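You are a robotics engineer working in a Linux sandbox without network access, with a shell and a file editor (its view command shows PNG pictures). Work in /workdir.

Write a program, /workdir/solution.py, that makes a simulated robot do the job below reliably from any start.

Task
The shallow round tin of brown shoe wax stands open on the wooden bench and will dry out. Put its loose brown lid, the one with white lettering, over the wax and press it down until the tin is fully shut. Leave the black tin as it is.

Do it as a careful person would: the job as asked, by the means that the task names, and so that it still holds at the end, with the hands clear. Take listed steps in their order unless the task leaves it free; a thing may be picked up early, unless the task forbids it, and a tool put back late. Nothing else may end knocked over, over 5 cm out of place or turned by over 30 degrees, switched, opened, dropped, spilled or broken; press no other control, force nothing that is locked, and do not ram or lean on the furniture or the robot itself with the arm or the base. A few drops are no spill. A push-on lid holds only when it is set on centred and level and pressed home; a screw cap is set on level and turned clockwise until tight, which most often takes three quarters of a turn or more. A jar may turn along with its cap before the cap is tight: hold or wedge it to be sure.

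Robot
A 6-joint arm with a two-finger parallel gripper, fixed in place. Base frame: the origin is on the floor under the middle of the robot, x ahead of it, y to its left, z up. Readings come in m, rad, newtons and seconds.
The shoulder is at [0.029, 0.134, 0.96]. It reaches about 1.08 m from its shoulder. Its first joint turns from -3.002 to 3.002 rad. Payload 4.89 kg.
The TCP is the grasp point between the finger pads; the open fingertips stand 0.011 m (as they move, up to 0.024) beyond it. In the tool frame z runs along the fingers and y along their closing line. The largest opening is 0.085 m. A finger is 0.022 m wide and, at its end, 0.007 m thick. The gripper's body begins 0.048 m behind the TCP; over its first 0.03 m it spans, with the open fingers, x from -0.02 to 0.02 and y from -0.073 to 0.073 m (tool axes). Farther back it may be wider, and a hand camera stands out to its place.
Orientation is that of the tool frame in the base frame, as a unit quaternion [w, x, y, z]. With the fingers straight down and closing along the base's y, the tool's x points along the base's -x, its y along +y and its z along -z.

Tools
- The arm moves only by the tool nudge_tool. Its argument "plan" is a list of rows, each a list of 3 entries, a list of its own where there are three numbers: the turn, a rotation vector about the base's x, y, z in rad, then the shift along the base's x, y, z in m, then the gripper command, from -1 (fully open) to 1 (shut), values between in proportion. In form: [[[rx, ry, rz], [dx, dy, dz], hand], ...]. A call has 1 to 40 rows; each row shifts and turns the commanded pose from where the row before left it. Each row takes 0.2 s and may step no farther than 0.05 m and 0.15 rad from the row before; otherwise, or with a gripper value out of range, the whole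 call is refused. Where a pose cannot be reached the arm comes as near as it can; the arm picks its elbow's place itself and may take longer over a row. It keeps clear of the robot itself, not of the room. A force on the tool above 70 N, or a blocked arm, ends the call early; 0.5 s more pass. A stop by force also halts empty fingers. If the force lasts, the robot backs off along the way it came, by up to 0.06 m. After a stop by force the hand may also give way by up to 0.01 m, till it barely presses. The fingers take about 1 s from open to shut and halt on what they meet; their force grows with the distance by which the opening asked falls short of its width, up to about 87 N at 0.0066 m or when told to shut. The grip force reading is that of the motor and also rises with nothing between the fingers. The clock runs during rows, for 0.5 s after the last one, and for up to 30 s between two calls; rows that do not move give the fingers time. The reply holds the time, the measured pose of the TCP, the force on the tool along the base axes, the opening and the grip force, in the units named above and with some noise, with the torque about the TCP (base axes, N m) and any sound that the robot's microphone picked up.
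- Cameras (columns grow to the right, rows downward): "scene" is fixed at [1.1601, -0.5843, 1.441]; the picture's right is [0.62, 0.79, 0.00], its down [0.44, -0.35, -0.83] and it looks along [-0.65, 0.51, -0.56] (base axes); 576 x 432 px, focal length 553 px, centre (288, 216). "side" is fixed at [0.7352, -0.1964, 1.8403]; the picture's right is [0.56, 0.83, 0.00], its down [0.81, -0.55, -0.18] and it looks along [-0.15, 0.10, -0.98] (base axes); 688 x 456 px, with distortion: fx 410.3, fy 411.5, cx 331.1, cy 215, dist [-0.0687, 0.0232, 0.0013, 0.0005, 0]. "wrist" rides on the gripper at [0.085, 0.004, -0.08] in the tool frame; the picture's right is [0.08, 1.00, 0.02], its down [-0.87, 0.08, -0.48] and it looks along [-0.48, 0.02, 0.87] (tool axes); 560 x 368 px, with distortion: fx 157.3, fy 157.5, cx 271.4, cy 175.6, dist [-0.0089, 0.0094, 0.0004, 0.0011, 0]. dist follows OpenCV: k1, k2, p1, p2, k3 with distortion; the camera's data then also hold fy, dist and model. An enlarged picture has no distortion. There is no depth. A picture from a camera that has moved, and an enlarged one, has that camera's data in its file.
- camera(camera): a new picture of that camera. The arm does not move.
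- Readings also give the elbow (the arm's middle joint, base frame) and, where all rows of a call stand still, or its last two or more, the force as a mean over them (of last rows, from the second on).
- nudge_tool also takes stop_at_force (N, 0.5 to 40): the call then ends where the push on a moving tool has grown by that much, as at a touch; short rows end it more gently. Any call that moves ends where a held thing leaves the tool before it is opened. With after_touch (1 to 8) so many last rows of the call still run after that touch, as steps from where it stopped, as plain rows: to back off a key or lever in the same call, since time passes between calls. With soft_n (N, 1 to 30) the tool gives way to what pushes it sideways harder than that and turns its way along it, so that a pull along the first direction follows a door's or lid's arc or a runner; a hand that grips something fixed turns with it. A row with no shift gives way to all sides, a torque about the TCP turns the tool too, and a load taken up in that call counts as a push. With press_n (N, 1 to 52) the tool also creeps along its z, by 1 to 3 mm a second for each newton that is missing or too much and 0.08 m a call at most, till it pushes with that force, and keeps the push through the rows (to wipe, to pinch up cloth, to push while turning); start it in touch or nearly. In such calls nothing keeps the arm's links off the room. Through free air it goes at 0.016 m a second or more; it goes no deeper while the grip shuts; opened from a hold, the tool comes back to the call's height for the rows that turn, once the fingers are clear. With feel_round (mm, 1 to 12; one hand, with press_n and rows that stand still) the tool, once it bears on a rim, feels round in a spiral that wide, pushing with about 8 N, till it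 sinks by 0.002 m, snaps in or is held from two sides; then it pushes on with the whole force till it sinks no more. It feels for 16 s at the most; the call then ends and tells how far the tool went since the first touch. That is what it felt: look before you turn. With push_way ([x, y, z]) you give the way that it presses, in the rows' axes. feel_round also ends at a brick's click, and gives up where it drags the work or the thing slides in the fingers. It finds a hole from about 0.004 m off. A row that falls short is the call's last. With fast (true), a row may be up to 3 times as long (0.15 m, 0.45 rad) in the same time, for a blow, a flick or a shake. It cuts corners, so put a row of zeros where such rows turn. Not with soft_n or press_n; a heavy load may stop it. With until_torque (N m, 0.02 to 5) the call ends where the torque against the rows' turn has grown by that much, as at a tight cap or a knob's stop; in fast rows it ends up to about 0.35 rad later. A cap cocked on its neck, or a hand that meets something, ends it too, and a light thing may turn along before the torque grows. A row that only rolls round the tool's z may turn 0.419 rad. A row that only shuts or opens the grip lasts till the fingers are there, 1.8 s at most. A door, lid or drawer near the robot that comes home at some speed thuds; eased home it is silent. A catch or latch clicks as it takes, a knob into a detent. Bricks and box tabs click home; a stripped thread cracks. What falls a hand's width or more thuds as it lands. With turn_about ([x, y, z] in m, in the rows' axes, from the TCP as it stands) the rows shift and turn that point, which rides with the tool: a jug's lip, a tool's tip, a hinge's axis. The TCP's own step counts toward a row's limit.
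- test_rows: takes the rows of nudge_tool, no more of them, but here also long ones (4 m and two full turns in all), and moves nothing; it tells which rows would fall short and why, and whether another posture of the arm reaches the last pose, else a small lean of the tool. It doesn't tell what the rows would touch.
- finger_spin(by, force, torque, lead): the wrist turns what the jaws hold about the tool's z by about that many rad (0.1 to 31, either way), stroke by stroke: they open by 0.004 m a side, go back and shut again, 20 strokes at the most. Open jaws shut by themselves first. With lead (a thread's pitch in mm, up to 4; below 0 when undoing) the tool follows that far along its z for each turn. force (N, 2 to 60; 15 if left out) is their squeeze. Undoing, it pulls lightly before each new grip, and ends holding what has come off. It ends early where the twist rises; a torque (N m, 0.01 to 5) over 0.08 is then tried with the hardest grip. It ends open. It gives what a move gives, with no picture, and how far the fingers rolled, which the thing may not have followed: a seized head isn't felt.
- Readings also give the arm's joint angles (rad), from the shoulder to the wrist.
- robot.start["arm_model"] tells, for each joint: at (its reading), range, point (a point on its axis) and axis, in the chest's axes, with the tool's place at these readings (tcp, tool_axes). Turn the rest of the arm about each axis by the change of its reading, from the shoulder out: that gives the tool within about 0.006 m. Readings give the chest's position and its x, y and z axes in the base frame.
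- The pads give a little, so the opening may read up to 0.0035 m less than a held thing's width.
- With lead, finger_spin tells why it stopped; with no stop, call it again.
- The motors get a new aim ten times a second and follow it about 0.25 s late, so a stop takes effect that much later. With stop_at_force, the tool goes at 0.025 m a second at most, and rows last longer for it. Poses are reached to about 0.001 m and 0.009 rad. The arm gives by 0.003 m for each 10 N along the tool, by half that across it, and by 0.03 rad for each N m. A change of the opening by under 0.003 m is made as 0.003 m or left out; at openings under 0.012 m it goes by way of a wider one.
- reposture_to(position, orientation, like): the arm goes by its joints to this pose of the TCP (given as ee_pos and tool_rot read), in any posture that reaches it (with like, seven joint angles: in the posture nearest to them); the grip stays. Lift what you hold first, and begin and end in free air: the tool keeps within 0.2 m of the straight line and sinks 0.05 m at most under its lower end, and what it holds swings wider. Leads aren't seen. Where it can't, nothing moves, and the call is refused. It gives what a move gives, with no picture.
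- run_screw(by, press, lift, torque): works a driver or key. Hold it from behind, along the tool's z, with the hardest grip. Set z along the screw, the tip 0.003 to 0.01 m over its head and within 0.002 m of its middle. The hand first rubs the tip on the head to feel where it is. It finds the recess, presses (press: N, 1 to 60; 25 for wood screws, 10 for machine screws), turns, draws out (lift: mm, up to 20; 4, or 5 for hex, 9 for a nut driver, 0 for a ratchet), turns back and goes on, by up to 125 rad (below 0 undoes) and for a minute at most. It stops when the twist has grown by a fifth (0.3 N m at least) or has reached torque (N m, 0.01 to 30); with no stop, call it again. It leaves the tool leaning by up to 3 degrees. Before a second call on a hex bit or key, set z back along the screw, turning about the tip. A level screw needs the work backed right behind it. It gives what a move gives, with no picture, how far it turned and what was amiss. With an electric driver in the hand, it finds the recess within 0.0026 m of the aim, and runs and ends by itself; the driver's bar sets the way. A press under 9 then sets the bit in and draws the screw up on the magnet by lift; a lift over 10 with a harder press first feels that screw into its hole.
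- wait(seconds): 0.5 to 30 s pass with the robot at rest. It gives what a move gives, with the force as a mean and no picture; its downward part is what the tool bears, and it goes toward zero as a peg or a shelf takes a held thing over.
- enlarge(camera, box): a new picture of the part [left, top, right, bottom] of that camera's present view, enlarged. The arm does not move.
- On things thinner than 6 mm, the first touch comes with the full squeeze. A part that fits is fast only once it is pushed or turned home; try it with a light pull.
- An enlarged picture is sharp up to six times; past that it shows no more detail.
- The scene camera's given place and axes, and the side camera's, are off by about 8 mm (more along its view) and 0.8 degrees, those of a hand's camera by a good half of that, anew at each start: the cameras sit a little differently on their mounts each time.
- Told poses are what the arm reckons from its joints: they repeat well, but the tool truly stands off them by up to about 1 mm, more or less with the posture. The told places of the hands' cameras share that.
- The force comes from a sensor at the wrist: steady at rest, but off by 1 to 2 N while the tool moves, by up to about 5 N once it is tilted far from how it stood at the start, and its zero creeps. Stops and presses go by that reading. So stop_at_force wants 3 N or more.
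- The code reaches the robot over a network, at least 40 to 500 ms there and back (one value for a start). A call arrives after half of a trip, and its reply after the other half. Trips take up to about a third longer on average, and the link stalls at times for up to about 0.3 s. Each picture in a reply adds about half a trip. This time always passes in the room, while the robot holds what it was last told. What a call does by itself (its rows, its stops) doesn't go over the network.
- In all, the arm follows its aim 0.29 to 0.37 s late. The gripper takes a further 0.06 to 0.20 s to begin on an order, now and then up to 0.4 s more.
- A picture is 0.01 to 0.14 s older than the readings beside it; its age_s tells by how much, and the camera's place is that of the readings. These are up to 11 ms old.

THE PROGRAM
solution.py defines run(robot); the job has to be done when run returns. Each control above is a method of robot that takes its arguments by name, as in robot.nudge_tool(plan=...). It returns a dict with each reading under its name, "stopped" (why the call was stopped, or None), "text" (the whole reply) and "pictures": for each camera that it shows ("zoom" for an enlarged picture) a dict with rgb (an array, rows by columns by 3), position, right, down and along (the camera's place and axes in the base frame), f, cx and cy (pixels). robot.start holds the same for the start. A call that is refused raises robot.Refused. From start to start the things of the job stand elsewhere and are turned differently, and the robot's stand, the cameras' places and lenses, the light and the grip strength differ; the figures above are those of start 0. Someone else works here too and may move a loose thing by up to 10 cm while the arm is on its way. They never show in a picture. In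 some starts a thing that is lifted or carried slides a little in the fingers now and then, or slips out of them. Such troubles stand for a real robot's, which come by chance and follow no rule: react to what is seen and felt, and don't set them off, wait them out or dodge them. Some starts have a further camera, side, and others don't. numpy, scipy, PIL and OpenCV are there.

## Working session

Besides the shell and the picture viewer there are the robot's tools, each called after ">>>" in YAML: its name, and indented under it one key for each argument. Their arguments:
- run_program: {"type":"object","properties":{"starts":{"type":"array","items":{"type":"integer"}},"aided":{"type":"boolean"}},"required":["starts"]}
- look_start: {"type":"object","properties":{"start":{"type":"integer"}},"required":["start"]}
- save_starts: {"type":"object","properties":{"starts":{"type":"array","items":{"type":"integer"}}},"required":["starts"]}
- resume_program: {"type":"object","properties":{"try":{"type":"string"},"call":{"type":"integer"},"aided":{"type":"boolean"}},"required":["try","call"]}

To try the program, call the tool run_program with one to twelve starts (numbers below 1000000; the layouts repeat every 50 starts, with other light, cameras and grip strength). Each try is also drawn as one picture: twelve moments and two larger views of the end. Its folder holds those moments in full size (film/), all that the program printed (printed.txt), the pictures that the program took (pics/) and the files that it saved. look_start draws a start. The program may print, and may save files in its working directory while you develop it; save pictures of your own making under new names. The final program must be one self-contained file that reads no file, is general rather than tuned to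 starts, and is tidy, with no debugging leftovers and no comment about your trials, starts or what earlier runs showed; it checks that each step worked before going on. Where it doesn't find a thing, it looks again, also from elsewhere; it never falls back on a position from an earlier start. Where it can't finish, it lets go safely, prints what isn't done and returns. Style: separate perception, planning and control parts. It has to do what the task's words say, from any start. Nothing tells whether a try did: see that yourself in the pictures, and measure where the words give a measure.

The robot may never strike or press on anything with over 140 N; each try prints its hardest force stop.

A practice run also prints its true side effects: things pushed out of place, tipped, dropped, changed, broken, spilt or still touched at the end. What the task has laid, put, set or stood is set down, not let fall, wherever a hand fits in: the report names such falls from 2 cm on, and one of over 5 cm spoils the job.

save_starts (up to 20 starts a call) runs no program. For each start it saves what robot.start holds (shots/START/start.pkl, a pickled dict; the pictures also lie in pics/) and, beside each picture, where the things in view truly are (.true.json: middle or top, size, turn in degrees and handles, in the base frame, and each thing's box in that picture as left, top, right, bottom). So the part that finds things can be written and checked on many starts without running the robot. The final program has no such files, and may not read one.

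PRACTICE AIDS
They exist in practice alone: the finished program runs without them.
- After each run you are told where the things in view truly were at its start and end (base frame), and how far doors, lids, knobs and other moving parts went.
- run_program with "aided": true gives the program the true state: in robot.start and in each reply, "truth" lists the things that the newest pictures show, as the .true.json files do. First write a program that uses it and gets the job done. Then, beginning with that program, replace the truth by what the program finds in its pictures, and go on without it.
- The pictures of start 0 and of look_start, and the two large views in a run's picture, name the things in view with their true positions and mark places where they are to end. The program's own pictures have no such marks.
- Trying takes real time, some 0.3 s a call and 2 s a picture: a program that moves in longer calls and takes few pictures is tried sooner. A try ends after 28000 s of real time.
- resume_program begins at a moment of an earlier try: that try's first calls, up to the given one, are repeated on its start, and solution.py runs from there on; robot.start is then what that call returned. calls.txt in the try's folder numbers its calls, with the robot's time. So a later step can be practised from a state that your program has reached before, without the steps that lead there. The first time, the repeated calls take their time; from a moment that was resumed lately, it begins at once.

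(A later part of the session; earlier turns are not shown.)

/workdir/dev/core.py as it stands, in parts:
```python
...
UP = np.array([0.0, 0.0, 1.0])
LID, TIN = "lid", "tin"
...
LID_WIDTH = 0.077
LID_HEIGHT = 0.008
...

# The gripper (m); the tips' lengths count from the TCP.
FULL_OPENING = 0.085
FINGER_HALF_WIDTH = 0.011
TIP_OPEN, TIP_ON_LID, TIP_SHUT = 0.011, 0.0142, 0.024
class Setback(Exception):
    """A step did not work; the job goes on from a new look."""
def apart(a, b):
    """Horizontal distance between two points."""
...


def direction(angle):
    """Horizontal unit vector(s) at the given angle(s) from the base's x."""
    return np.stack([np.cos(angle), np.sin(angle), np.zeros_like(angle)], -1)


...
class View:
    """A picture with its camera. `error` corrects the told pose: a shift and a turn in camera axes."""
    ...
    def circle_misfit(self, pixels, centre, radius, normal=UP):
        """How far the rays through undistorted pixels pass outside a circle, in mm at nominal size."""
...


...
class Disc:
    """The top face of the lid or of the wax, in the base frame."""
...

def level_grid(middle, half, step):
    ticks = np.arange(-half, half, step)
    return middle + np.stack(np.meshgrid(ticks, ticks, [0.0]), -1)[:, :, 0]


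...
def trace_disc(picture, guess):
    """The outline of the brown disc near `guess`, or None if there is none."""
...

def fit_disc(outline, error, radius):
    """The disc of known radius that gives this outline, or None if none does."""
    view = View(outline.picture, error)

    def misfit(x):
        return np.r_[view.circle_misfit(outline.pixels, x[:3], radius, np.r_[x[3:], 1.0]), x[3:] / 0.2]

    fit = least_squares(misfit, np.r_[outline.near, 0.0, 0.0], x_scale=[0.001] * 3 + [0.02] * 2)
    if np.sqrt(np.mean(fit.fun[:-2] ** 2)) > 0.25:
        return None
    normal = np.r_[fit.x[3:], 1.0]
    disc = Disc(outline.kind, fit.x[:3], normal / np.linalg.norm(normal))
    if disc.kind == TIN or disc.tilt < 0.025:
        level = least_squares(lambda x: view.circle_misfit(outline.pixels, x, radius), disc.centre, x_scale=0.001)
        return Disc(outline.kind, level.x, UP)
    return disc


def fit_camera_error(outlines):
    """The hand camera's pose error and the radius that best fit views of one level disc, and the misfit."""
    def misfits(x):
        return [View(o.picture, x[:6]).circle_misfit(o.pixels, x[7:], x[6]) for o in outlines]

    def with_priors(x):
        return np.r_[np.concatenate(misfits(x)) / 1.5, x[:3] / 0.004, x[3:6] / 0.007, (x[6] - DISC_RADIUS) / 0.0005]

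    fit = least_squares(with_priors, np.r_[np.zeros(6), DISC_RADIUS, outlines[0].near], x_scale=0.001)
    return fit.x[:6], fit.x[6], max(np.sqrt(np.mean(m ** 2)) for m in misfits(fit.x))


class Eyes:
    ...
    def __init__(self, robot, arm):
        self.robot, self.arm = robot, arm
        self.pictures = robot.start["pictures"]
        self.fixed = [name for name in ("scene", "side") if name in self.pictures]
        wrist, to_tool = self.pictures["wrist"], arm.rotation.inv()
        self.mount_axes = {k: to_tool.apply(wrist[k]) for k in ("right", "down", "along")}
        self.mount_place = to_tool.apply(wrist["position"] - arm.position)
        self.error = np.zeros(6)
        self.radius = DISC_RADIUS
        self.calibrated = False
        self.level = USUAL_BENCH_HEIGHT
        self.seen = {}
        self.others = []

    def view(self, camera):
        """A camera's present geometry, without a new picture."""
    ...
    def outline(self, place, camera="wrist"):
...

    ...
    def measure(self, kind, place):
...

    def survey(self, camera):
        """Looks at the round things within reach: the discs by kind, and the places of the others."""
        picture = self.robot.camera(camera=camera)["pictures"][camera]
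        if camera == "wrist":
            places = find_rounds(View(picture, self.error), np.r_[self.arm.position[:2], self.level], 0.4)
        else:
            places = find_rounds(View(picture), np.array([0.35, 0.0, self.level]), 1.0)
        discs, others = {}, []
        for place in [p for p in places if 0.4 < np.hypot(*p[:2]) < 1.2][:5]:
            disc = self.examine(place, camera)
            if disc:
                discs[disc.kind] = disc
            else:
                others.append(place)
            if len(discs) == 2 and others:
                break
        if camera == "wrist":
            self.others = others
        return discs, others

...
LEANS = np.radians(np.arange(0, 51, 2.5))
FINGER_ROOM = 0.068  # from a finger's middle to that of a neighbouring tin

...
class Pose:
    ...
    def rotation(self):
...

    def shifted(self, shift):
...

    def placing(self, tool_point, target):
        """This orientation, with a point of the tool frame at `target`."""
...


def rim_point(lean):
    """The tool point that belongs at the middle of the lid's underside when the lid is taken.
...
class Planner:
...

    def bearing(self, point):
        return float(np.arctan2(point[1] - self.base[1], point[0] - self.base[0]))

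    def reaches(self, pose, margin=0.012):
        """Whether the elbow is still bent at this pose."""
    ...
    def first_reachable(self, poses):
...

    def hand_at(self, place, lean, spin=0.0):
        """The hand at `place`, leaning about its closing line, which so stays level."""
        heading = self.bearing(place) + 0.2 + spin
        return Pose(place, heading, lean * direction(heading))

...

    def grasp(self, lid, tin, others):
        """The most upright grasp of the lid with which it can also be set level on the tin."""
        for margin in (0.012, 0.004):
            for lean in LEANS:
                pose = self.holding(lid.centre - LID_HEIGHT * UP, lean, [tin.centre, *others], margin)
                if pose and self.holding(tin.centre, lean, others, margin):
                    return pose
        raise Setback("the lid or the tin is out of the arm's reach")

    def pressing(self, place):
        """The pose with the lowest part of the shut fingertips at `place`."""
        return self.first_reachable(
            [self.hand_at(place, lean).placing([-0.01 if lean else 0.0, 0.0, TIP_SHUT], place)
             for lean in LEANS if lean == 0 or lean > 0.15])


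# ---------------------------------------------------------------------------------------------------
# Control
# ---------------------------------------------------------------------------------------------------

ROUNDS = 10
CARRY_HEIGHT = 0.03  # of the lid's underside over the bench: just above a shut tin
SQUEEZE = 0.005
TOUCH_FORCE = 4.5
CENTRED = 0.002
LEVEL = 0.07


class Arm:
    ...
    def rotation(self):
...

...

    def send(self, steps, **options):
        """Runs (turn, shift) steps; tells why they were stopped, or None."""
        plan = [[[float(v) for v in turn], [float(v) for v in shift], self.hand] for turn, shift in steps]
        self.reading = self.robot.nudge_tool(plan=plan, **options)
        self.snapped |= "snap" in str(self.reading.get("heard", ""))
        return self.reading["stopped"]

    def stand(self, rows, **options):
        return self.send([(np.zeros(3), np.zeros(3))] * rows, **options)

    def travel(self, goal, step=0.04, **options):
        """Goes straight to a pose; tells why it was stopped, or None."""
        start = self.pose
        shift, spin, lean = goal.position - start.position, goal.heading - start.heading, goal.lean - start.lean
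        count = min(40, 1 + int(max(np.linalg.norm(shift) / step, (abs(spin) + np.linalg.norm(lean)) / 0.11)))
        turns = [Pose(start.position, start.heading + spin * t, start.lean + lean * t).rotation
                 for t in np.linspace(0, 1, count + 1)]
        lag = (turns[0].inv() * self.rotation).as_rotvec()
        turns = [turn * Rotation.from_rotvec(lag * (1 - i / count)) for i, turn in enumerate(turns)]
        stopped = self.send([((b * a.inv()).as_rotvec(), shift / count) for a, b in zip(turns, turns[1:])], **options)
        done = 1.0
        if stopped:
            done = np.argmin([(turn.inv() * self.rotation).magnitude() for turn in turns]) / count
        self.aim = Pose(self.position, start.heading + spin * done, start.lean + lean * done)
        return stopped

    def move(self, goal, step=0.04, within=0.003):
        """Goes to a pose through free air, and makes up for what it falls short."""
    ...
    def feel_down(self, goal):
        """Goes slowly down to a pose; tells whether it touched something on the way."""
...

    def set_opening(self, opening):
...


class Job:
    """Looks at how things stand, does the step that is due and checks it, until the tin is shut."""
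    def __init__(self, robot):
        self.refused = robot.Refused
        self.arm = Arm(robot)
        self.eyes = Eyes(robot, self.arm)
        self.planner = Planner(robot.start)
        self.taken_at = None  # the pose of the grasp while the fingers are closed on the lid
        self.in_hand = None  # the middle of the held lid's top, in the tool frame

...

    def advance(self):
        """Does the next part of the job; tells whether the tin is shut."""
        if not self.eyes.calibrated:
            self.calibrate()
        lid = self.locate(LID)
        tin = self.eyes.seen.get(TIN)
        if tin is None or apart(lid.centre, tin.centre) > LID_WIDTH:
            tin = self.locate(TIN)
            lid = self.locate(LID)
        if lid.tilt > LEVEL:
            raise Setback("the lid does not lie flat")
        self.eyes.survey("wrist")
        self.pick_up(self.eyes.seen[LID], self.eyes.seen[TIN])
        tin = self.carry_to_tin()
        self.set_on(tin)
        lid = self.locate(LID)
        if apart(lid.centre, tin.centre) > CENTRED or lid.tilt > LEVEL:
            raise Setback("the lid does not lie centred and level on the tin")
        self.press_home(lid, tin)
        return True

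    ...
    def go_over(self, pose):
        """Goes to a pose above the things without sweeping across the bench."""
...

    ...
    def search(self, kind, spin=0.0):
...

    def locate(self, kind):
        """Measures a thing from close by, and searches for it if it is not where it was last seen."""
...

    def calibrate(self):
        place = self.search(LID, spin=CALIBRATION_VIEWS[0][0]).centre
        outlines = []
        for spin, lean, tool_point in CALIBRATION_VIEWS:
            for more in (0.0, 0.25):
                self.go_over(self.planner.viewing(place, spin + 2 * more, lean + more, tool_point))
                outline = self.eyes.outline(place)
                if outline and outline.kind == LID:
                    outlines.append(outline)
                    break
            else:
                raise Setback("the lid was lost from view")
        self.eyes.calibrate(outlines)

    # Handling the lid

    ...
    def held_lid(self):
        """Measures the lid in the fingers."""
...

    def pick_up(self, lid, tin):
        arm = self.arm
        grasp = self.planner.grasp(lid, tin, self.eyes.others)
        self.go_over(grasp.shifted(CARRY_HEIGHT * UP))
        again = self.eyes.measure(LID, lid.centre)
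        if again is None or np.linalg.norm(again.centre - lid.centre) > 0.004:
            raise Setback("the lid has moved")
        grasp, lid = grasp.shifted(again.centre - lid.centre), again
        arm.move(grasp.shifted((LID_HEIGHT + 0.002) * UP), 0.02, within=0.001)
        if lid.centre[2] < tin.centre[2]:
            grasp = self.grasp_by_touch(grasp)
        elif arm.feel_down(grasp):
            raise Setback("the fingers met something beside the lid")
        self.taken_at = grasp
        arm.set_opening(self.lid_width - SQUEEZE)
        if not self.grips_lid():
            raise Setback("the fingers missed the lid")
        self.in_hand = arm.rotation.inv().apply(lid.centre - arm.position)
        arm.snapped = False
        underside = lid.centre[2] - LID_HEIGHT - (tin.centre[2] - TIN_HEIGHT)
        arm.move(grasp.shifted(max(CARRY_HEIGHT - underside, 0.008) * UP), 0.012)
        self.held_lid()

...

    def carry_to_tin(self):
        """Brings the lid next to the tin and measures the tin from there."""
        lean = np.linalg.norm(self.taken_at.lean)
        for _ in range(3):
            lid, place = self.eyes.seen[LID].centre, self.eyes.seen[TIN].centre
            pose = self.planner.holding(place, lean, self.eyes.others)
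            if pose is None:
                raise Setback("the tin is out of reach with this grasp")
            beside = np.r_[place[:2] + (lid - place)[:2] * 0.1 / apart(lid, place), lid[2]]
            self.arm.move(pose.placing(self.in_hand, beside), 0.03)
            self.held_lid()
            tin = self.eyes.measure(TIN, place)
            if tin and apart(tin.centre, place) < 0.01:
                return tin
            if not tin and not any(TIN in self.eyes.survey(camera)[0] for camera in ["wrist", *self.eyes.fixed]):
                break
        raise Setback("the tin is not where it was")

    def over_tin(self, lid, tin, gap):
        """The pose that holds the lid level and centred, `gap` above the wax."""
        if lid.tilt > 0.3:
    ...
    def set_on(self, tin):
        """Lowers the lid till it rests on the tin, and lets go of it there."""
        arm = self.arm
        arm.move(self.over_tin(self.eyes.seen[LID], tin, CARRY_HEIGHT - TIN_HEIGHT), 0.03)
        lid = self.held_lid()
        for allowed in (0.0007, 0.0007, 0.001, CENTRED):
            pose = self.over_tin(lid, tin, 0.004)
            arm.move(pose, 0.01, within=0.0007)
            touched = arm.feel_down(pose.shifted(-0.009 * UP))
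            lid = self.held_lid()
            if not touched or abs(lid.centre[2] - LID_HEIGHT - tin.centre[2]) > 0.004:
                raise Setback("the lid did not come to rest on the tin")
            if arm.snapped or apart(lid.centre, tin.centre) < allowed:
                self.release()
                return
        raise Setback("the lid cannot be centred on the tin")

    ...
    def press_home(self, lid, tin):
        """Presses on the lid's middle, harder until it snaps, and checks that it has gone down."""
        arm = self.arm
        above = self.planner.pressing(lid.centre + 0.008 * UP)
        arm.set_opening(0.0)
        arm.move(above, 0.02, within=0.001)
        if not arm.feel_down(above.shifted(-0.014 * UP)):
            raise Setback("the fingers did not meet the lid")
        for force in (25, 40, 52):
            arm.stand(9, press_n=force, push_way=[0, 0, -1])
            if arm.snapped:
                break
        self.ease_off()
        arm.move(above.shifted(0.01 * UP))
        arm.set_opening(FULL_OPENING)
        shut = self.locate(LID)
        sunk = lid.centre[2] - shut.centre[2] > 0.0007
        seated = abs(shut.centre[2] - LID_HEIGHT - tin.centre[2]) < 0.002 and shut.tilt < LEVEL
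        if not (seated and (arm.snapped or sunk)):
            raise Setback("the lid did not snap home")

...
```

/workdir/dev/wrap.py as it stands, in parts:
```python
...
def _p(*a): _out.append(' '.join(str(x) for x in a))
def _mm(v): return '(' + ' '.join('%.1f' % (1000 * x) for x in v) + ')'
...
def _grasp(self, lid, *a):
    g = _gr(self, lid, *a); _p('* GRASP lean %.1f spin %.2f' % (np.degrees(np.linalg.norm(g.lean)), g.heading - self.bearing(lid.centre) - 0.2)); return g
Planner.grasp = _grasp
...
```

```bash
cd /workdir && cut -c1-170 runs/005_start23/trace.txt | sed 's/stopped in row/stop/; s/the force on the tool changed.*//' ; echo; grep -v '^  m' runs/005_start15/trace.txt | cut -c1-150 | head -36;  grep -h -E '^\*|^!!|HEARD' runs/005_start{0,28}/trace.txt | cut -c1-150
```

```text
 see 2 calibrate/search/vantages scene (836.0 -238.0 900.0) -> None
 see 3 calibrate/search/vantages scene (796.0 -566.0 900.0) -> None
 see 4 calibrate/search/vantages scene (918.0 -550.0 900.0) -> ('tin', '(911.9 -548.3 874.2)', 0.0, 'tool', '(-435.7 -251.8 263.0)')
 see 6 calibrate/search/vantages side (832.0 -236.0 900.0) -> None
 see 7 calibrate/search/vantages side (776.0 -566.0 900.0) -> ('lid', '(775.9 -567.4 887.9)', 0.0, 'tool', '(-299.7 -270.9 249.3)')
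 see 8 calibrate/search/vantages side (908.0 -552.0 900.0) -> ('tin', '(906.8 -554.0 893.0)', 0.0, 'tool', '(-430.6 -257.5 244.2)')
  m 7.8 calibrate/search (758.5 -561.1 1030.1) F [-0.6, 0.4, -0.1] o 0.0851 0.0 el 0.513   
 see 11 calibrate/search wrist (766.5 -561.1 900.0) -> ('lid', '(770.2 -562.2 891.3)', 0.0, 'tool', '(19.4 -0.7 137.9)')
 see 12 calibrate/search wrist (900.5 -547.1 900.0) -> ('tin', '(899.7 -546.8 900.2)', 0.0, 'tool', '(-67.9 95.5 152.6)')
  m 10.3 calibrate (760.3 -560.2 1000.2) F [-0.4, 0.1, 0.1] o 0.0851 0.1 el 0.52   
  m 14.6 calibrate (720.8 -554.4 990.3) F [-0.3, -0.1, 0.2] o 0.0851 0.1 el 0.539   
  m 18.7 calibrate (705.3 -607.3 1018.0) F [-0.2, 0.4, -0.4] o 0.0851 0.0 el 0.421   
  m 20.9 calibrate (766.2 -493.2 961.3) F [-0.1, 0.2, 0.7] o 0.0851 0.0 el 0.531   
  m 23.3 calibrate (723.5 -537.9 946.6) F [-0.4, 0.0, -1.5] o 0.0851 0.1 el 1.36   
* CAL (1.0 1.2 4.4 -0.4 -7.7 -1.5) r 35.11 misfit 0.14
  m 25.7 locate (753.0 -554.9 966.0) F [0.0, 0.5, -0.1] o 0.0851 0.1 el 0.48   
 see 24 locate wrist (772.7 -565.4 888.2) -> ('lid', '(772.7 -565.3 887.6)', 0.0, 'tool', '(15.2 0.2 80.0)')
  m 27.7 locate (860.9 -532.0 970.3) F [-0.2, -0.1, -1.4] o 0.0851 0.0 el 0.361   
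 see 26 locate wrist (899.7 -546.8 900.2) -> ('tin', '(902.0 -550.6 894.9)', 0.0, 'tool', '(17.1 2.4 86.1)')
  m 29.8 locate (753.0 -555.6 966.2) F [-0.1, 0.0, -0.4] o 0.0851 0.0 el 0.492   
 see 28 locate wrist (772.7 -565.3 887.6) -> ('lid', '(772.8 -565.4 887.8)', 0.0, 'tool', '(14.5 -0.4 80.2)')
 see 30  wrist (825.0 -219.6 896.2) -> None
 see 31  wrist (775.0 -565.6 896.2) -> ('lid', '(772.8 -565.5 887.7)', 0.0, 'tool', '(14.5 -0.3 80.2)')
 see 32  wrist (903.0 -549.6 896.2) -> ('tin', '(903.2 -550.3 894.7)', 0.0, 'tool', '(124.2 -72.8 83.5)')
* GRASP lean 30.0 spin 0.00
  m 33.8 pick_up (773.6 -565.0 928.4) F [-0.3, 0.3, -1.4] o 0.0851 0.0 el 1.056   
 see 34 pick_up wrist (772.8 -565.5 887.7) -> ('lid', '(772.5 -565.4 887.9)', 0.0, 'tool', '(-20.7 0.9 34.8)')
  m 35.4 pick_up (772.0 -565.5 909.2) F [-0.6, -0.3, -1.2] o 0.0851 0.2 el 1.086   
  m 37.6 pick_up/grasp_by_touch (772.8 -566.1 894.5) F [-0.4, 0.0, -0.8] o 0.0851 0.1 el 1.091  stop 7: 
  m 38.6 pick_up/grasp_by_touch (772.0 -564.9 897.6) F [-0.7, 0.3, -1.8] o 0.0851 0.1 el 1.094   
  m 40.6 pick_up (772.1 -564.7 898.5) F [-0.6, 0.2, -1.4] o 0.0768 28.2 el 1.094   
  m 42.2 pick_up (771.7 -565.6 926.8) F [-0.2, -0.1, -2.6] o 0.0768 28.1 el 1.07   
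 see 40 pick_up/held_lid wrist (772.1 -566.3 916.2) -> ('lid', '(772.6 -566.3 916.4)', 0.0, 'tool', '(-4.2 0.2 9.6)')
  m 43.9 carry_to_tin (803.9 -561.3 926.5) F [-0.7, 0.3, -1.5] o 0.0768 28.1 el 0.944   
 see 42 carry_to_tin/held_lid wrist (804.8 -561.9 916.1) -> ('lid', '(804.6 -561.8 916.2)', 0.0, 'tool', '(-4.4 0.2 9.4)')
 see 43 carry_to_tin wrist (903.2 -550.3 894.7) -> ('tin', '(902.9 -550.1 895.2)', 0.0, 'tool', '(60.7 -46.9 70.8)')
  m 46.4 set_on (902.4 -549.7 928.5) F [-0.5, 0.3, -1.6] o 0.0768 28.6 el 0.407   
 see 45 set_on/held_lid wrist (903.1 -550.2 918.2) -> ('lid', '(902.8 -550.4 917.7)', 0.0, 'tool', '(-4.8 0.5 9.6)')
  m 48.1 set_on (902.0 -549.7 917.3) F [-0.1, 0.5, -1.0] o 0.0768 27.7 el 0.428   
  m 49.1 set_on (902.1 -549.8 917.7) F [0.2, 0.2, -1.1] o 0.0768 27.5 el 0.428   
  m 50.5 set_on (903.1 -549.3 915.8) F [-0.4, -0.3, -0.7] o 0.0768 28.3 el 0.435  stop 3: 
 see 49 set_on/held_lid wrist (903.6 -550.0 905.0) -> ('lid', '(903.7 -549.7 905.6)', 0.0, 'tool', '(-4.6 0.1 9.2)')
  m 52.1 set_on (901.9 -549.9 916.7) F [-0.1, 0.0, -1.2] o 0.0768 27.3 el 0.442   
  m 53.0 set_on (902.8 -550.2 917.7) F [-0.2, -0.3, -1.4] o 0.0768 28.3 el 0.401   
  m 54.6 set_on (902.1 -549.9 915.8) F [-0.5, -0.8, -0.9] o 0.0768 28.2 el 0.433  stop 4: 
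 see 53 set_on/held_lid wrist (902.6 -550.3 905.6) -> ('lid', '(902.3 -550.6 905.3)', 0.0, 'tool', '(-4.8 0.5 9.3)')
  m 56.1 set_on (903.3 -549.2 917.7) F [-0.4, -0.1, -1.6] o 0.0768 27.8 el 0.421   
  m 57.1 set_on (902.1 -550.1 918.4) F [0.0, 0.0, -2.2] o 0.0768 28.0 el 0.442   
  m 58.1 set_on (902.2 -548.9 916.7) F [-0.8, -0.4, -1.5] o 0.0768 27.9 el 0.433   
  m 59.4 set_on (903.5 -549.2 915.9) F [-0.5, 0.0, -0.4] o 0.0768 28.0 el 0.424  stop 3: 
 see 58 set_on/held_lid wrist (903.7 -549.9 905.4) -> ('lid', '(904.1 -549.9 905.5)', 0.0, 'tool', '(-4.5 0.4 9.4)')
  m 60.9 set_on (902.0 -550.0 916.6) F [-0.4, -0.2, -1.3] o 0.0768 28.0 el 0.429   
  m 62.0 set_on (902.7 -549.0 918.1) F [-0.1, -0.2, -0.6] o 0.0768 28.1 el 0.426   
  m 63.0 set_on (901.2 -550.0 918.3) F [-0.4, -0.7, -0.8] o 0.0768 28.0 el 0.438   
  m 64.5 set_on (902.5 -549.4 915.7) F [-0.6, -0.5, -0.3] o 0.0768 28.0 el 0.433  stop 4: 
 see 63 set_on/held_lid wrist (903.1 -550.1 905.3) -> ('lid', '(903.0 -549.5 905.5)', 0.0, 'tool', '(-4.7 -0.1 9.1)')
  m 66.4 set_on/release (902.5 -549.4 915.8) F [-0.4, -0.7, -1.3] o 0.0851 0.0 el 0.433   
  m 67.5 locate (902.1 -549.1 946.2) F [-0.7, 0.0, -0.5] o 0.0851 0.1 el 0.375   
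  m 68.7 locate (861.6 -533.8 972.9) F [0.0, -0.3, -1.0] o 0.0851 0.0 el 0.464   
 see 67 locate wrist (903.0 -549.5 905.5) -> ('lid', '(903.9 -550.0 905.2)', 0.063, 'tool', '(16.0 -0.4 79.9)')
  m 71.7 press_home (861.9 -533.6 973.1) F [0.0, -0.2, -0.7] o 0.0 56.6 el 0.459   
  m 73.1 press_home (900.6 -548.8 939.1) F [-0.2, -0.2, -1.0] o 0.0 56.2 el 0.4   
  m 75.0 press_home (900.6 -548.5 931.2) F [-0.3, -0.4, -0.1] o 0.0 55.7 el 0.436  stop 5: 
  m 77.5 press_home (900.3 -548.4 929.7) F [-3.1, 2.0, 24.7] o 0.0 63.1 el 0.469 25  HEARD snap
  m 78.7 press_home/ease_off (900.8 -548.6 930.0) F [0.5, -0.7, 5.2] o 0.0 62.9 el 0.445   
  m 79.9 press_home/ease_off (900.7 -548.8 942.5) F [-0.3, -0.7, -1.8] o 0.0 55.3 el 0.414   
  m 80.9 press_home (900.6 -548.6 948.3) F [-1.0, -0.2, -1.6] o 0.0 55.7 el 0.393   
  m 83.3 press_home (900.7 -548.6 948.3) F [-1.1, -0.1, -1.5] o 0.0848 0.0 el 0.393   
  m 84.5 press_home/locate (862.6 -534.1 973.2) F [-0.1, 0.1, -0.6] o 0.0848 0.0 el 0.457   
 see 77 press_home/locate wrist (903.9 -550.0 905.2) -> ('lid', '(903.4 -550.0 904.3)', 0.059, 'tool', '(14.1 -0.2 80.4)')

 see 2 calibrate/search/vantages scene (962.0 14.0 900.0) -> None
 see 3 calibrate/search/vantages scene (1008.0 -170.0 900.0) -> ('tin', '(1010.6 -171.7 902.3)', 0.0, 'tool', '(-514.5 -295.3 238.7)')
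 see 4 calibrate/search/vantages scene (938.0 -362.0 900.0) -> ('lid', '(934.5 -360.6 894.1)', 0.0, 'tool', '(-438.4 -484.2 246.7)')
 see 7 calibrate/search wrist (912.5 -371.8 900.0) -> ('lid', '(918.8 -373.1 887.1)', 0.0, 'tool', '(21.7 -19.4 139.2)')
 see 8 calibrate/search wrist (988.5 -187.8 900.0) -> ('tin', '(995.6 -183.6 893.0)', 0.0, 'tool', '(31.4 184.8 143.9)')
* CAL (0.0 6.9 -0.6 -8.0 3.0 4.6) r 34.89 misfit 0.08
 see 21 locate wrist (924.7 -374.7 893.7) -> ('lid', '(924.9 -374.6 893.6)', 0.0, 'tool', '(16.1 0.3 79.3)')
 see 23 locate wrist (995.6 -183.6 893.0) -> ('tin', '(1000.3 -186.6 900.4)', 0.0, 'tool', '(21.0 2.4 74.7)')
 see 25 locate wrist (924.9 -374.6 893.6) -> ('lid', '(924.8 -374.5 893.1)', 0.0, 'tool', '(13.9 1.8 80.5)')
 see 27  wrist (925.8 -373.5 901.7) -> ('lid', '(924.8 -374.6 893.1)', 0.0, 'tool', '(13.9 1.9 80.5)')
 see 28  wrist (999.8 -187.5 901.7) -> ('tin', '(1000.8 -187.0 901.0)', 0.0, 'tool', '(50.9 -197.3 80.3)')
* GRASP lean 20.0 spin 0.00
 see 30 pick_up wrist (924.8 -374.6 893.1) -> ('lid', '(924.9 -374.6 893.2)', 0.0, 'tool', '(-14.9 -1.3 37.1)')
 see 36 pick_up/held_lid wrist (924.6 -373.1 922.5) -> ('lid', '(924.5 -373.5 922.3)', 0.0, 'tool', '(-5.3 -0.0 9.1)')
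 see 38 carry_to_tin/held_lid wrist (962.6 -280.0 921.6) -> ('lid', '(963.0 -279.8 921.3)', 0.0, 'tool', '(-5.0 -0.2 9.6)')
 see 39 carry_to_tin wrist (1000.8 -187.0 901.0) -> ('tin', '(1000.6 -186.3 900.7)', 0.0, 'tool', '(23.5 -93.6 41.9)')
 see 41 set_on/held_lid wrist (1000.9 -186.1 922.9) -> ('lid', '(1000.6 -186.3 923.7)', 0.0, 'tool', '(-5.1 0.0 8.7)')
 see 44 set_on/held_lid wrist (1000.3 -186.2 911.0) -> ('lid', '(1000.2 -186.3 910.7)', 0.0, 'tool', '(-5.3 0.1 8.9)')
 see 48 locate wrist (1000.2 -186.3 910.7) -> ('lid', '(1002.0 -186.4 910.2)', 0.227, 'tool', '(16.0 0.7 81.0)')
!! SETBACK  the lid does not lie centred and level on the tin
 see 52 locate wrist (1002.0 -186.4 910.2) -> ('lid', '(1001.3 -186.3 910.1)', 0.155, 'tool', '(14.4 -0.7 79.6)')
!! SETBACK  the lid does not lie flat
 see 56 locate wrist (1001.3 -186.3 910.1) -> ('lid', '(1001.2 -186.2 910.5)', 0.144, 'tool', '(14.9 0.4 79.9)')
!! SETBACK  the lid does not lie flat
 see 60 locate wrist (1001.2 -186.2 910.5) -> ('lid', '(1001.2 -186.2 910.3)', 0.147, 'tool', '(15.5 -0.1 79.8)')
!! SETBACK  the lid does not lie flat
 see 64 locate wrist (1001.2 -186.2 910.3) -> ('lid', '(1001.2 -186.3 910.2)', 0.12, 'tool', '(14.8 0.4 80.3)')
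!! SETBACK  the lid does not lie flat
 see 68 locate wrist (1001.2 -186.3 910.2) -> ('lid', '(1001.2 -186.4 910.2)', 0.132, 'tool', '(15.3 -0.2 80.0)')
!! SETBACK  the lid does not lie flat
 see 72 locate wrist (1001.2 -186.4 910.2) -> ('lid', '(1001.1 -186.2 910.2)', 0.118, 'tool', '(14.7 0.2 80.3)')
!! SETBACK  the lid does not lie flat
 see 76 locate wrist (1001.1 -186.2 910.2) -> ('lid', '(1001.1 -186.1 910.3)', 0.129, 'tool', '(15.1 -0.4 80.0)')
!! SETBACK  the lid does not lie flat
 see 80 locate wrist (1001.1 -186.1 910.3) -> ('lid', '(1000.3 -186.4 910.6)', 0.0, 'tool', '(14.0 0.3 79.7)')
 see 82  wrist (955.9 -2.5 901.7) -> None
* CAL (-5.0 -2.3 -1.2 -5.9 1.6 0.5) r 34.93 misfit 0.10
* GRASP lean 0.0 spin 0.00
  m 67.9 press_home (828.3 -194.0 924.8) F [-5.9, 3.2, 40.0] o 0.0 76.9 el 1.033 40  HEARD snap
* CAL (-3.2 -2.5 -4.6 -4.2 -0.8 0.4) r 34.94 misfit 0.17
* GRASP lean 7.5 spin 0.00
  m 65.5 press_home (845.0 -482.1 920.5) F [-0.8, 1.8, 24.8] o 0.0 82.9 el 0.508 25  HEARD snap
```

```bash
cd /workdir && cat > dev/trk.py <<'E'
import pickle,sys,numpy as np
from scipy.spatial.transform import Rotation as R
np.set_printoptions(precision=1,suppress=True,linewidth=200)
for d in sys.argv[1:]:
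    log,tr=pickle.load(open(d+'/log.pkl','rb'))
    rot=lambda r:R.from_quat([*r['tool_rot'][1:],r['tool_rot'][0]])
    P=np.array(log[0][2]['ee_pos']);Q=rot(log[0][2])
    for n,k,r in log[1:]:
        if n!='nudge_tool': continue
        P0=P.copy()
        for t,s,g in k['plan']: P=P+s; Q=R.from_rotvec(t)*Q
        if r['stopped']: P[2]=r['ee_pos'][2]
        if r['time_s']>25: print(r['time_s'],(P-P0)*1000,'err',(r['ee_pos']-P)*1000,(rot(r)*Q.inv()).as_rotvec()*1000,'S'*bool(r['stopped']),k.get('press_n',''))
E
python3 dev/trk.py runs/005_start23; cat > dev/res.py <<'E'
import pickle,sys,numpy as np
sys.path.insert(0,'dev'); from core import *
for d in sys.argv[1:]:
    log,tr=pickle.load(open(d+'/log.pkl','rb'))
    cal=[trace_disc(p,g) for p,g,k,w in tr if w=='calibrate' and k=='lid'][-5:]
    e,r,_=fit_camera_error(cal); out=[]
    for p,g,k,w in tr[8:30]:
        if not k: continue
        o=trace_disc(p,g); v=View(p,e)
        a=least_squares(lambda x:v.circle_misfit(o.pixels,x,r),o.near,x_scale=0.001)
        b=least_squares(lambda x:v.circle_misfit(o.pixels,x[:3],r,np.r_[x[3:],1]),np.r_[a.x,0,0],x_scale=0.001)
        out.append('%s %.2f/%.2f t%.2f'%(k[0],a.fun.std(),b.fun.std(),np.hypot(*b.x[3:])))
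    print(d,' | '.join(out))
E
python3 dev/res.py runs/005_start{0,15,23,28}
```

```text
25.7 [ 29.7 -17.6  20. ] err [-1.7  1.3  0.9] [-1.8 -2.7  0.4]  
27.7 [108.1  23.4   4.2] err [-2.   0.9  1. ] [2.1 1.8 2.2]  
29.8 [-107.7  -23.3   -4.3] err [-2.1  0.6  1.1] [-2.6 -4.8  3.3]  
33.8 [ 19.6  -9.8 -37.7] err [-1.2  1.   1. ] [-0.1  0.6  4. ]  
35.4 [ -1.2  -0.4 -19.7] err [-1.5  0.8  1.5] [ 1.7 -3.1 -3.3]  
37.6 [  0.4   0.1 -13.2] err [-1.1  0.1  0. ] [ 2.1 -4.  -2.7] S 
38.6 [-0.4  0.7  3.8] err [-1.5  0.6 -0.7] [ 2.5 -4.8 -2.2]  
40.6 [0. 0. 0.] err [-1.4  0.8  0.2] [ 2.5 -4.8 -2.2]  
42.2 [ 0.3 -0.7 28.6] err [-2.1  0.5 -0.1] [ 2.8 -5.7 -1.6]  
43.9 [31.3  3.7  0. ] err [-1.2  1.1 -0.4] [ 2.9 -2.8 -0.7]  
46.4 [98.3 11.6  1.1] err [-1.   1.1  0.6] [ 2.4 -0.2  0.3]  
48.1 [  0.1   0.2 -10.5] err [-1.5  0.9 -0.1] [3.8 2.1 1.8]  
49.1 [0.5 0.2 0.7] err [-1.9  0.6 -0.4] [2.9 2.8 2.9]  
50.5 [ 0.4  0.3 -2.3] err [-1.3  0.7  0. ] [-0.6 -0.4  3.3] S 
52.1 [-0.7 -0.5  1.7] err [-1.7  0.6 -0.8] [-4.2 -3.7  3.7]  
53.0 [0.5 0.1 0.8] err [-1.3  0.2 -0.6] [4.7 1.1 2.7]  
54.6 [-0.4  0.4 -2.5] err [-1.6  0.1  0. ] [2.4 2.1 1.3] S 
56.1 [0.6 0.4 2. ] err [-0.9  0.4 -0.1] [0.  5.1 1.8]  
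57.1 [-0.6 -0.3  0.1] err [-1.5 -0.2  0.6] [ 3.4 -5.9  2.3]  
58.1 [ 0.6  0.6 -0.6] err [-2.   0.4 -0.5] [ 1.5 -3.   0.8]  
59.4 [ 0.5 -0.6 -1.3] err [-1.2  0.7  0. ] [ 0.7 -2.3  1.9] S 
60.9 [-1.2 -0.3  1.8] err [-1.5  0.1 -1.1] [-2.1 -1.2  2.5]  
62.0 [0.3 0.5 1.1] err [-1.1  0.6 -0.7] [ 1.4 -1.3  2.6]  
63.0 [-0.4 -0.5 -0.4] err [-2.3  0.  -0.1] [-0.9 -0.3  1.3]  
64.5 [ 1.1  0.5 -2.7] err [-2.1  0.1  0. ] [-1.7  0.4  2.4] S 
66.4 [0. 0. 0.] err [-2.1  0.1  0.1] [-1.7  0.4  2.4]  
67.5 [ 0.   0.  30.4] err [-2.5  0.4  0.1] [-4.   1.4  1. ]  
68.7 [-40.4  16.   27.4] err [-2.6 -0.3 -0.6] [-2.4  2.2  1.9]  
71.7 [0. 0. 0.] err [-2.3 -0.1 -0.4] [-2.   4.5  2.2]  
73.1 [ 38.9 -15.2 -34.1] err [-2.5 -0.1 -0.3] [3.5 6.  1.8]  
75.0 [ 0.2 -0.  -8.2] err [-2.6  0.2  0. ] [ 6.3 -0.4 -0.6] S 
77.5 [0. 0. 0.] err [-2.9  0.3 -1.5] [ -7.  -12.7   0.6]  25
78.7 [ 0.  0. 16.] err [ -2.4   0.1 -17.2] [-4.6 -0.3  0.7]  
79.9 [ 0.  0. 16.] err [ -2.5  -0.1 -20.7] [-1.6  5.   0.9]  
80.9 [ 0.1 -0.   6.5] err [ -2.7   0.1 -21.4] [1.  0.6 0.4]  
83.3 [0. 0. 0.] err [ -2.6   0.1 -21.4] [1.  0.6 0.4]  
84.5 [-38.2  15.   25.1] err [ -2.5  -0.3 -21.6] [ 2.4 -0.5 -1.3]  
runs/005_start0 l 0.04/0.02 t0.01 | l 0.07/0.04 t0.01 | l 0.04/0.03 t0.01 | l 0.10/0.08 t0.01 | t 0.07/0.07 t0.00 | l 0.08/0.06 t0.01 | t 0.09/0.08 t0.00 | l 0.08/0.06 t0.01 | l 0.10/0.06 t0.01 | l 0.15/0.06 t0.01 | l 0.12/0.07 t0.01 | t 0.08/0.08 t0.00 | l 0.11/0.07 t0.01 | l 0.09/0.07 t0.01 | l 0.05/0.05 t0.00 | l 0.05/0.04 t0.00
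runs/005_start15 l 0.06/0.04 t0.01 | l 0.03/0.03 t0.00 | l 0.05/0.04 t0.01 | t 0.07/0.07 t0.02 | l 0.04/0.04 t0.01 | l 0.05/0.04 t0.01 | t 0.09/0.08 t0.00 | l 0.03/0.03 t0.00 | l 0.07/0.07 t0.01 | l 0.08/0.07 t0.01 | t 0.08/0.08 t0.00 | l 0.07/0.06 t0.01 | l 0.07/0.06 t0.00 | l 0.04/0.03 t0.01 | l 0.04/0.03 t0.01 | l 0.03/0.03 t0.01 | l 0.03/0.03 t0.01 | l 0.04/0.03 t0.01 | l 0.04/0.03 t0.01 | l 0.04/0.04 t0.01 | l 0.04/0.03 t0.01 | l 0.03/0.03 t0.01
runs/005_start23 l 0.05/0.03 t0.01 | l 0.04/0.03 t0.00 | l 0.04/0.03 t0.00 | l 0.08/0.04 t0.01 | l 0.04/0.03 t0.01 | l 0.05/0.04 t0.01 | t 0.08/0.08 t0.06 | l 0.05/0.04 t0.01 | l 0.05/0.05 t0.01 | t 0.08/0.08 t0.00 | l 0.04/0.04 t0.01 | l 0.08/0.08 t0.01 | l 0.09/0.09 t0.01 | t 0.07/0.07 t0.00 | l 0.07/0.06 t0.01 | l 0.07/0.06 t0.01 | l 0.07/0.07 t0.01 | l 0.07/0.06 t0.01 | l 0.07/0.07 t0.00 | l 0.07/0.04 t0.07 | l 0.06/0.03 t0.06
runs/005_start28 l 0.09/0.04 t0.01 | l 0.05/0.03 t0.02 | l 0.07/0.06 t0.01 | t 0.09/0.08 t0.00 | t 0.08/0.08 t0.01 | l 0.08/0.07 t0.01 | l 0.08/0.07 t0.01 | l 0.10/0.09 t0.01 | l 0.13/0.09 t0.01 | l 0.17/0.11 t0.02 | t 0.08/0.08 t0.00 | l 0.16/0.11 t0.01 | l 0.13/0.10 t0.01 | l 0.07/0.06 t0.01 | l 0.06/0.06 t0.01
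```

```bash
cd /workdir && cat > dev/ed.py <<'E'
import re
class Ed:
    def __init__(s,p='dev/core.py'): s.p=p; s.t=open(p).read()
    def rep(s,a,b):
        assert s.t.count(a)==1,(s.t.count(a),a); s.t=s.t.replace(a,b)
    def fn(s,name,new):
        m=re.findall(r'^( *)def %s\('%name,s.t,re.M); assert len(m)==1,(name,m); ind=m[0]
        a=re.search(r'^%sdef %s\('%(ind,name),s.t,re.M).start()
        e=re.search(r'\n+(?= {0,%d}[^ \n])|\n*\Z'%len(ind),s.t[a:]).start()+a
        s.t=s.t[:a]+new.strip('\n')+s.t[e:]
    def save(s): open(s.p,'w').write(s.t)
E
python3 - <<'E'
import sys; sys.path.insert(0,'dev'); from ed import Ed
e=Ed()
e.fn('fit_disc','''
def fit_disc(outline, error, radius):
    """The disc of known radius that gives this outline, or None. It counts as level if a level one fits."""
    view = View(outline.picture, error)

    def misfit(x):
        return np.r_[view.circle_misfit(outline.pixels, x[:3], radius, np.r_[x[3:], 1.0]), x[3:] / 0.3]

    level = least_squares(lambda x: view.circle_misfit(outline.pixels, x, radius), outline.near, x_scale=0.001)
    if rms(level.fun) < (0.2 if outline.kind == LID else 0.6):
        return Disc(outline.kind, level.x, UP)
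    tilted = min((least_squares(misfit, np.r_[level.x, tilt], x_scale=[0.001] * 3 + [0.02] * 2)
                  for tilt in ((0, 0), (0.3, 0), (-0.3, 0), (0, 0.3), (0, -0.3))), key=lambda fit: fit.cost)
    if outline.kind == TIN or rms(tilted.fun[:-2]) > 0.25:
        return None
    normal = np.r_[tilted.x[3:], 1.0]
    return Disc(LID, tilted.x[:3], normal / np.linalg.norm(normal))
''')
e.rep('max(np.sqrt(np.mean(m ** 2)) for m in misfits(fit.x))','max(rms(m) for m in misfits(fit.x))')
e.rep('''def direction(angle):''','''def rms(values):
    return float(np.sqrt(np.mean(np.square(values))))


def direction(angle):''')
e.rep('''def rms(''','''def course(a, b):
    """The angle from the base's x of the horizontal way from a to b."""
    return float(np.arctan2(b[1] - a[1], b[0] - a[0]))


def rms(''')
e.rep('''    def bearing(self, point):
        return float(np.arctan2(point[1] - self.base[1], point[0] - self.base[0]))

''','')
e.rep('self.bearing(place) + 0.2 + spin','course(self.base, place) + 0.2 + spin')
e.rep('FINGER_ROOM = 0.068  # from a finger\'s middle to that of a neighbouring tin','SPINS = np.arange(0.0, 5.65, 0.14)  # turns of the hand that the wrist allows\nFINGER_ROOM = 0.052  # wanted from a finger\'s outer corners to the middle of a neighbouring tin')
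e.fn('holding','''
    @staticmethod
    def room(pose, neighbours):
        """How much of the wanted room the open fingers have."""
        corners = pose.position + pose.rotation.apply(
            [[x, y, 0.0] for x in (-FINGER_HALF_WIDTH, FINGER_HALF_WIDTH) for y in (-0.051, 0.051)])
        return min([FINGER_ROOM] + [apart(c, n) for c in corners for n in neighbours])

    def holding(self, place, lean, neighbours, heading, margin=0.003):
        """A pose round a lid standing at `place`, with room for the fingers and near `heading`, or None."""
        poses = [self.hand_at(place, lean, spin).placing(rim_point(lean), place) for spin in SPINS]
        return max((pose for pose in poses if self.reaches(pose.shifted(0.03 * UP), margin)), default=None,
                   key=lambda pose: self.room(pose, neighbours) - 0.0005 * abs(pose.heading - heading))
''')
e.fn('grasp','''
    def grasp(self, lid, tin, others):
        """The most upright grasp of the lid with which it can also be set level on the tin."""
        underside = lid.centre - LID_HEIGHT * UP
        neighbours = others if lid.centre[2] > tin.centre[2] else [tin.centre, *others]
        for margin, room in ((0.012, 0.049), (0.004, 0.041)):
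            for lean in LEANS:
                take = self.holding(underside, lean, neighbours, course(self.base, underside), margin)
                put = take and self.holding(tin.centre, lean, others, take.heading, margin)
                if put and min(self.room(take, neighbours), self.room(put, others)) >= room:
                    return take
        raise Setback("no grasp of the lid is within reach and leaves the fingers room")

    @staticmethod
    def beside(place, toward, heading, least_angle):
        """A spot next to the tin from which a hand holding the lid sees the wax: not right beyond it."""
        angle = (course(place, toward) - heading + np.pi) % (2 * np.pi) - np.pi
        return place + 0.105 * direction(heading + np.copysign(max(abs(angle), least_angle), angle))
''')
e.fn('send','''
    def send(self, steps, **options):
        """Runs (turn, shift) steps; tells why they were stopped, or None."""
        plan = [[[float(v) for v in turn], [float(v) for v in shift], self.hand] for turn, shift in steps]
        for first in range(0, len(plan), MOST_ROWS):
            self.reading = self.robot.nudge_tool(plan=plan[first:first + MOST_ROWS], **options)
            self.snapped |= "snap" in str(self.reading.get("heard", ""))
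            if self.reading["stopped"]:
                break
        return self.reading["stopped"]
''')
e.rep('count = min(40, 1 + int(max(np.linalg.norm(shift) / step, (abs(spin) + np.linalg.norm(lean)) / 0.11)))','count = 1 + int(max(np.linalg.norm(shift) / step, (abs(spin) + np.linalg.norm(lean)) / 0.11))')
e.rep('ROUNDS = 10\n','ROUNDS = 12\nMOST_ROWS = 40\n')
e.rep('''        self.taken_at = None  # the pose''','''        self.lay_at = None  # where the lid last lay on the bench
        self.taken_at = None  # the pose''')
e.fn('advance','''
    def advance(self):
        """Does the next part of the job; tells whether the tin is shut."""
        if not self.eyes.calibrated:
            self.calibrate()
        lid, tin = self.look()
        if self.arm.snapped and covers(lid, tin, 2 * CENTRED):
            return True
        if lid.tilt > LEVEL:
            self.push_flat(lid, tin)
            return False
        self.pick_up(lid, tin)
        tin = self.carry_to_tin()
        self.set_on(tin)
        lid = self.locate(LID)
        if not covers(lid, tin, CENTRED):
            raise Setback("the lid does not lie centred and level on the tin")
        self.press_home(lid, tin)
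        return True
''')
e.rep('''def level_grid(''','''def covers(lid, tin, within):
    """Whether the lid lies level on the tin, centred to within that distance."""
    gap = lid.centre[2] - LID_HEIGHT - tin.centre[2]
    return lid.tilt < LEVEL and abs(gap) < 0.004 and apart(lid.centre, tin.centre) < within


def level_grid(''')
e.rep('CENTRED = 0.002\nLEVEL = 0.07\n','')
e.rep('''# The gripper (m)''','''CENTRED = 0.002  # m between the middles of lid and tin
LEVEL = 0.09  # rad

# The gripper (m)''')
e.rep('''    def calibrate(self):''','''    def look(self):
        """The lid and the tin as they are now; a tin that is hidden under the lid is taken as last seen."""
        lid = self.locate(LID)
        raised = lid.centre[2] > self.eyes.level - 0.004
        if not raised:
            self.lay_at = lid.centre
        discs, _ = self.eyes.survey("wrist")
        if TIN in discs:
            return lid, discs[TIN]
        if raised:
            if TIN not in self.eyes.seen or apart(self.eyes.seen[TIN].centre, lid.centre) > LID_WIDTH:
                self.eyes.seen[TIN] = Disc(TIN, np.r_[lid.centre[:2], self.eyes.level], UP)
            return lid, self.eyes.seen[TIN]
        tin = self.locate(TIN)
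        return self.locate(LID), tin

    def calibrate(self):''')
e.rep('''        self.eyes.calibrate(outlines)
''','''        self.eyes.calibrate(outlines)
        self.lay_at = place
''')
e.rep('''        self.others = []

''','''        self.rounds = []

    @property
    def others(self):
        """Places of the round things nearby that are neither the lid nor the brown tin."""
        return [p for p in self.rounds if all(apart(p, disc.centre) > 0.025 for disc in self.seen.values())]

''')
e.rep('self.others = others','self.rounds = others')
e.fn('carry_to_tin','''
    def carry_to_tin(self):
        """Brings the lid next to the tin and measures the tin from there."""
        lean = np.linalg.norm(self.taken_at.lean)
        for least_angle in (1.3, 1.3, 1.7, 2.0):
            height, place = self.eyes.seen[LID].centre[2], self.eyes.seen[TIN].centre
            place = np.r_[place[:2], self.eyes.level]
            pose = self.planner.holding(place, lean, self.eyes.others, self.arm.pose.heading)
            if pose is None:
                raise Setback("the tin is out of reach with this grasp")
            spot = self.planner.beside(place, self.lay_at, pose.heading, least_angle)
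            self.arm.move(pose.placing(self.in_hand, np.r_[spot[:2], height]), 0.03)
            tin = self.eyes.measure(TIN, place)
            if tin is None:
                any(TIN in self.eyes.survey(camera)[0] for camera in ["wrist", *self.eyes.fixed])
            self.held_lid()
            if tin and apart(tin.centre, place) < 0.01:
                return tin
        raise Setback("the tin is not where it was")
''')
e.rep('for allowed in (0.0007, 0.0007, 0.001, CENTRED):','for allowed in (0.001, 0.0012, 0.0015):')
e.rep('arm.move(pose, 0.01, within=0.0007)','arm.move(pose, 0.01, within=0.0015)')
e.t=e.t.replace('within=0.001)','within=0.0015)')
e.rep('''    def pick_up(''','''    def push_flat(self, lid, tin):
        """Pushes a lid that leans on a tin away from it by its raised edge, till it lies on the bench."""
        support = min([tin.centre, *self.eyes.others], key=lambda p: apart(p, lid.centre))
        if apart(support, lid.centre) > LID_WIDTH + 0.005:
            raise Setback("the lid does not lie flat")
        top = np.r_[support[:2], tin.centre[2] + (0.003 if support is tin.centre else 0.003 + LID_HEIGHT)]
        away = direction(course(support, lid.centre))
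        behind = apart(support, lid.centre) - LID_WIDTH / 2 - 0.025
        begin, end = self.planner.fingertips(top + behind * away, top + 0.036 * away)
        self.arm.set_opening(0.0)
        self.go_over(begin.shifted(0.03 * UP))
        if self.arm.feel_down(begin) or self.arm.travel(end, 0.004, stop_at_force=2 * TOUCH_FORCE):
            raise Setback("the leaning lid cannot be pushed flat")
        self.arm.move(end.shifted(0.025 * UP))
        self.arm.set_opening(FULL_OPENING)

    def pick_up(''')
e.fn('pressing','''
    def fingertips(self, *places):
        """Poses of one orientation with the lowest part of the shut fingertips at each of the places."""
        farthest = max(places, key=lambda p: apart(p, self.base))
        pose = self.first_reachable(
            [self.hand_at(farthest, lean).placing([-0.01 if lean else 0.0, 0.0, TIP_SHUT], farthest + 0.02 * UP)
             for lean in LEANS if lean == 0 or lean > 0.15])
        return [pose.shifted(place - farthest - 0.02 * UP) for place in places]
''')
e.rep('above = self.planner.pressing(lid.centre + 0.008 * UP)','above, = self.planner.fingertips(lid.centre + 0.008 * UP)')
e.rep('''        seated = abs(shut.centre[2] - LID_HEIGHT - tin.centre[2]) < 0.002 and shut.tilt < LEVEL
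        if not (seated and (arm.snapped or sunk)):''','''        if not (covers(shut, tin, 2 * CENTRED) and (arm.snapped or sunk)):''')
e.save()
E
sed -i 's/self.bearing(lid.centre)/course(self.base, lid.centre)/' dev/wrap.py
cat > dev/x_tol.py <<'E'
def _adv(self):
    if not self.eyes.calibrated: self.calibrate(); self.offs=[0.007,0.005,0.004,0.003,0.002,0.0]
    lid,tin=self.look()
    self.pick_up(lid,tin); tin=self.carry_to_tin()
    off=self.offs.pop(0); fake=Disc(TIN,tin.centre+off*direction(1.0),UP)
    self.set_on(fake); lid=self.locate(LID)
    _p('* BEFORE',_mm(lid.centre-tin.centre),'%.1f'%(1000*apart(lid.centre,tin.centre)))
    try: self.press_home(lid,fake)
    finally: _p('* AFTER',_mm(self.eyes.seen[LID].centre-tin.centre),self.arm.snapped)
    return self.arm.snapped
Job.advance=_adv
E
cat dev/core.py dev/wrap.py dev/x_tol.py > solution.py && python3 -c "import solution"
```

```text
(no output)
```

>>> run_program:
  starts: [1,4,12]
  aided: true

```text
start 1: the program ran to its end; ended at 212 s after 182 calls; force stops 0; side effects: none; picture: runs/006_start1/film.png
truly, at the start (base frame, m): shoe wax tin middle [0.79, -0.389, 0.887], turned -44.0 degrees
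truly, at the end (base frame, m): shoe wax tin middle [0.79, -0.388, 0.887], turned -45.0 degrees; wax tin lid middle [0.791, -0.384, 0.899], turned -75.0 degrees; wax tin lid middle [0.854, -0.264, 0.899], turned -92.0 degrees; shoe wax tin middle [0.854, -0.264, 0.887], turned -92.0 degrees; checked napkin middle [1.142, -0.35, 0.879], its own corners [[1.009, -0.223, 0.879], [1.015, -0.483, 0.879], [1.275, -0.477, 0.879], [1.269, -0.217, 0.879]], 100% lying open; flannel middle [1.089, -0.681, 0.882], its own corners [[1.001, -0.568, 0.882], [0.976, -0.763, 0.882], [1.172, -0.79, 0.883], [1.197, -0.594, 0.882]], 100% lying open
The brown tin is shut.

start 4: the program ran to its end; ended at 229 s after 175 calls; force stops 0; side effects: none; picture: runs/006_start4/film.png
truly, at the start (base frame, m): shoe wax tin middle [0.95, -0.342, 0.896], turned -147.0 degrees
truly, at the end (base frame, m): shoe wax tin middle [0.95, -0.343, 0.896], turned -147.0 degrees; wax tin lid middle [0.952, -0.339, 0.908], turned -65.0 degrees; wax tin lid middle [0.871, -0.224, 0.908], turned -86.0 degrees; shoe wax tin middle [0.871, -0.224, 0.896], turned -86.0 degrees; checked napkin middle [1.165, -0.281, 0.888], its own corners [[1.021, -0.167, 0.888], [1.052, -0.425, 0.889], [1.31, -0.394, 0.888], [1.279, -0.136, 0.888]], 100% lying open; flannel middle [1.145, -0.615, 0.891], its own corners [[1.046, -0.511, 0.891], [1.039, -0.708, 0.891], [1.238, -0.715, 0.892], [1.244, -0.518, 0.891]], 100% lying open; dosing cup middle [1.292, -0.504, 0.919], turned -132.0 degrees
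The brown tin is shut.

start 12: the program ran to its end; ended at 171 s after 165 calls; force stops 0; side effects: none; picture: runs/006_start12/film.png
truly, at the start (base frame, m): shoe wax tin middle [0.804, -0.24, 0.888], turned -5.0 degrees
truly, at the end (base frame, m): shoe wax tin middle [0.799, -0.281, 0.888], turned -5.0 degrees; wax tin lid middle [0.808, -0.321, 0.898], turned -53.0 degrees; wax tin lid middle [0.9, -0.045, 0.9], turned -95.0 degrees; shoe wax tin middle [0.9, -0.045, 0.888], turned -95.0 degrees; checked napkin middle [1.16, -0.4, 0.88], its own corners [[1.034, -0.265, 0.88], [1.025, -0.525, 0.88], [1.285, -0.534, 0.88], [1.294, -0.275, 0.88]], 100% lying open
Not done: the brown tin is not shut, as the lid has moved.
```

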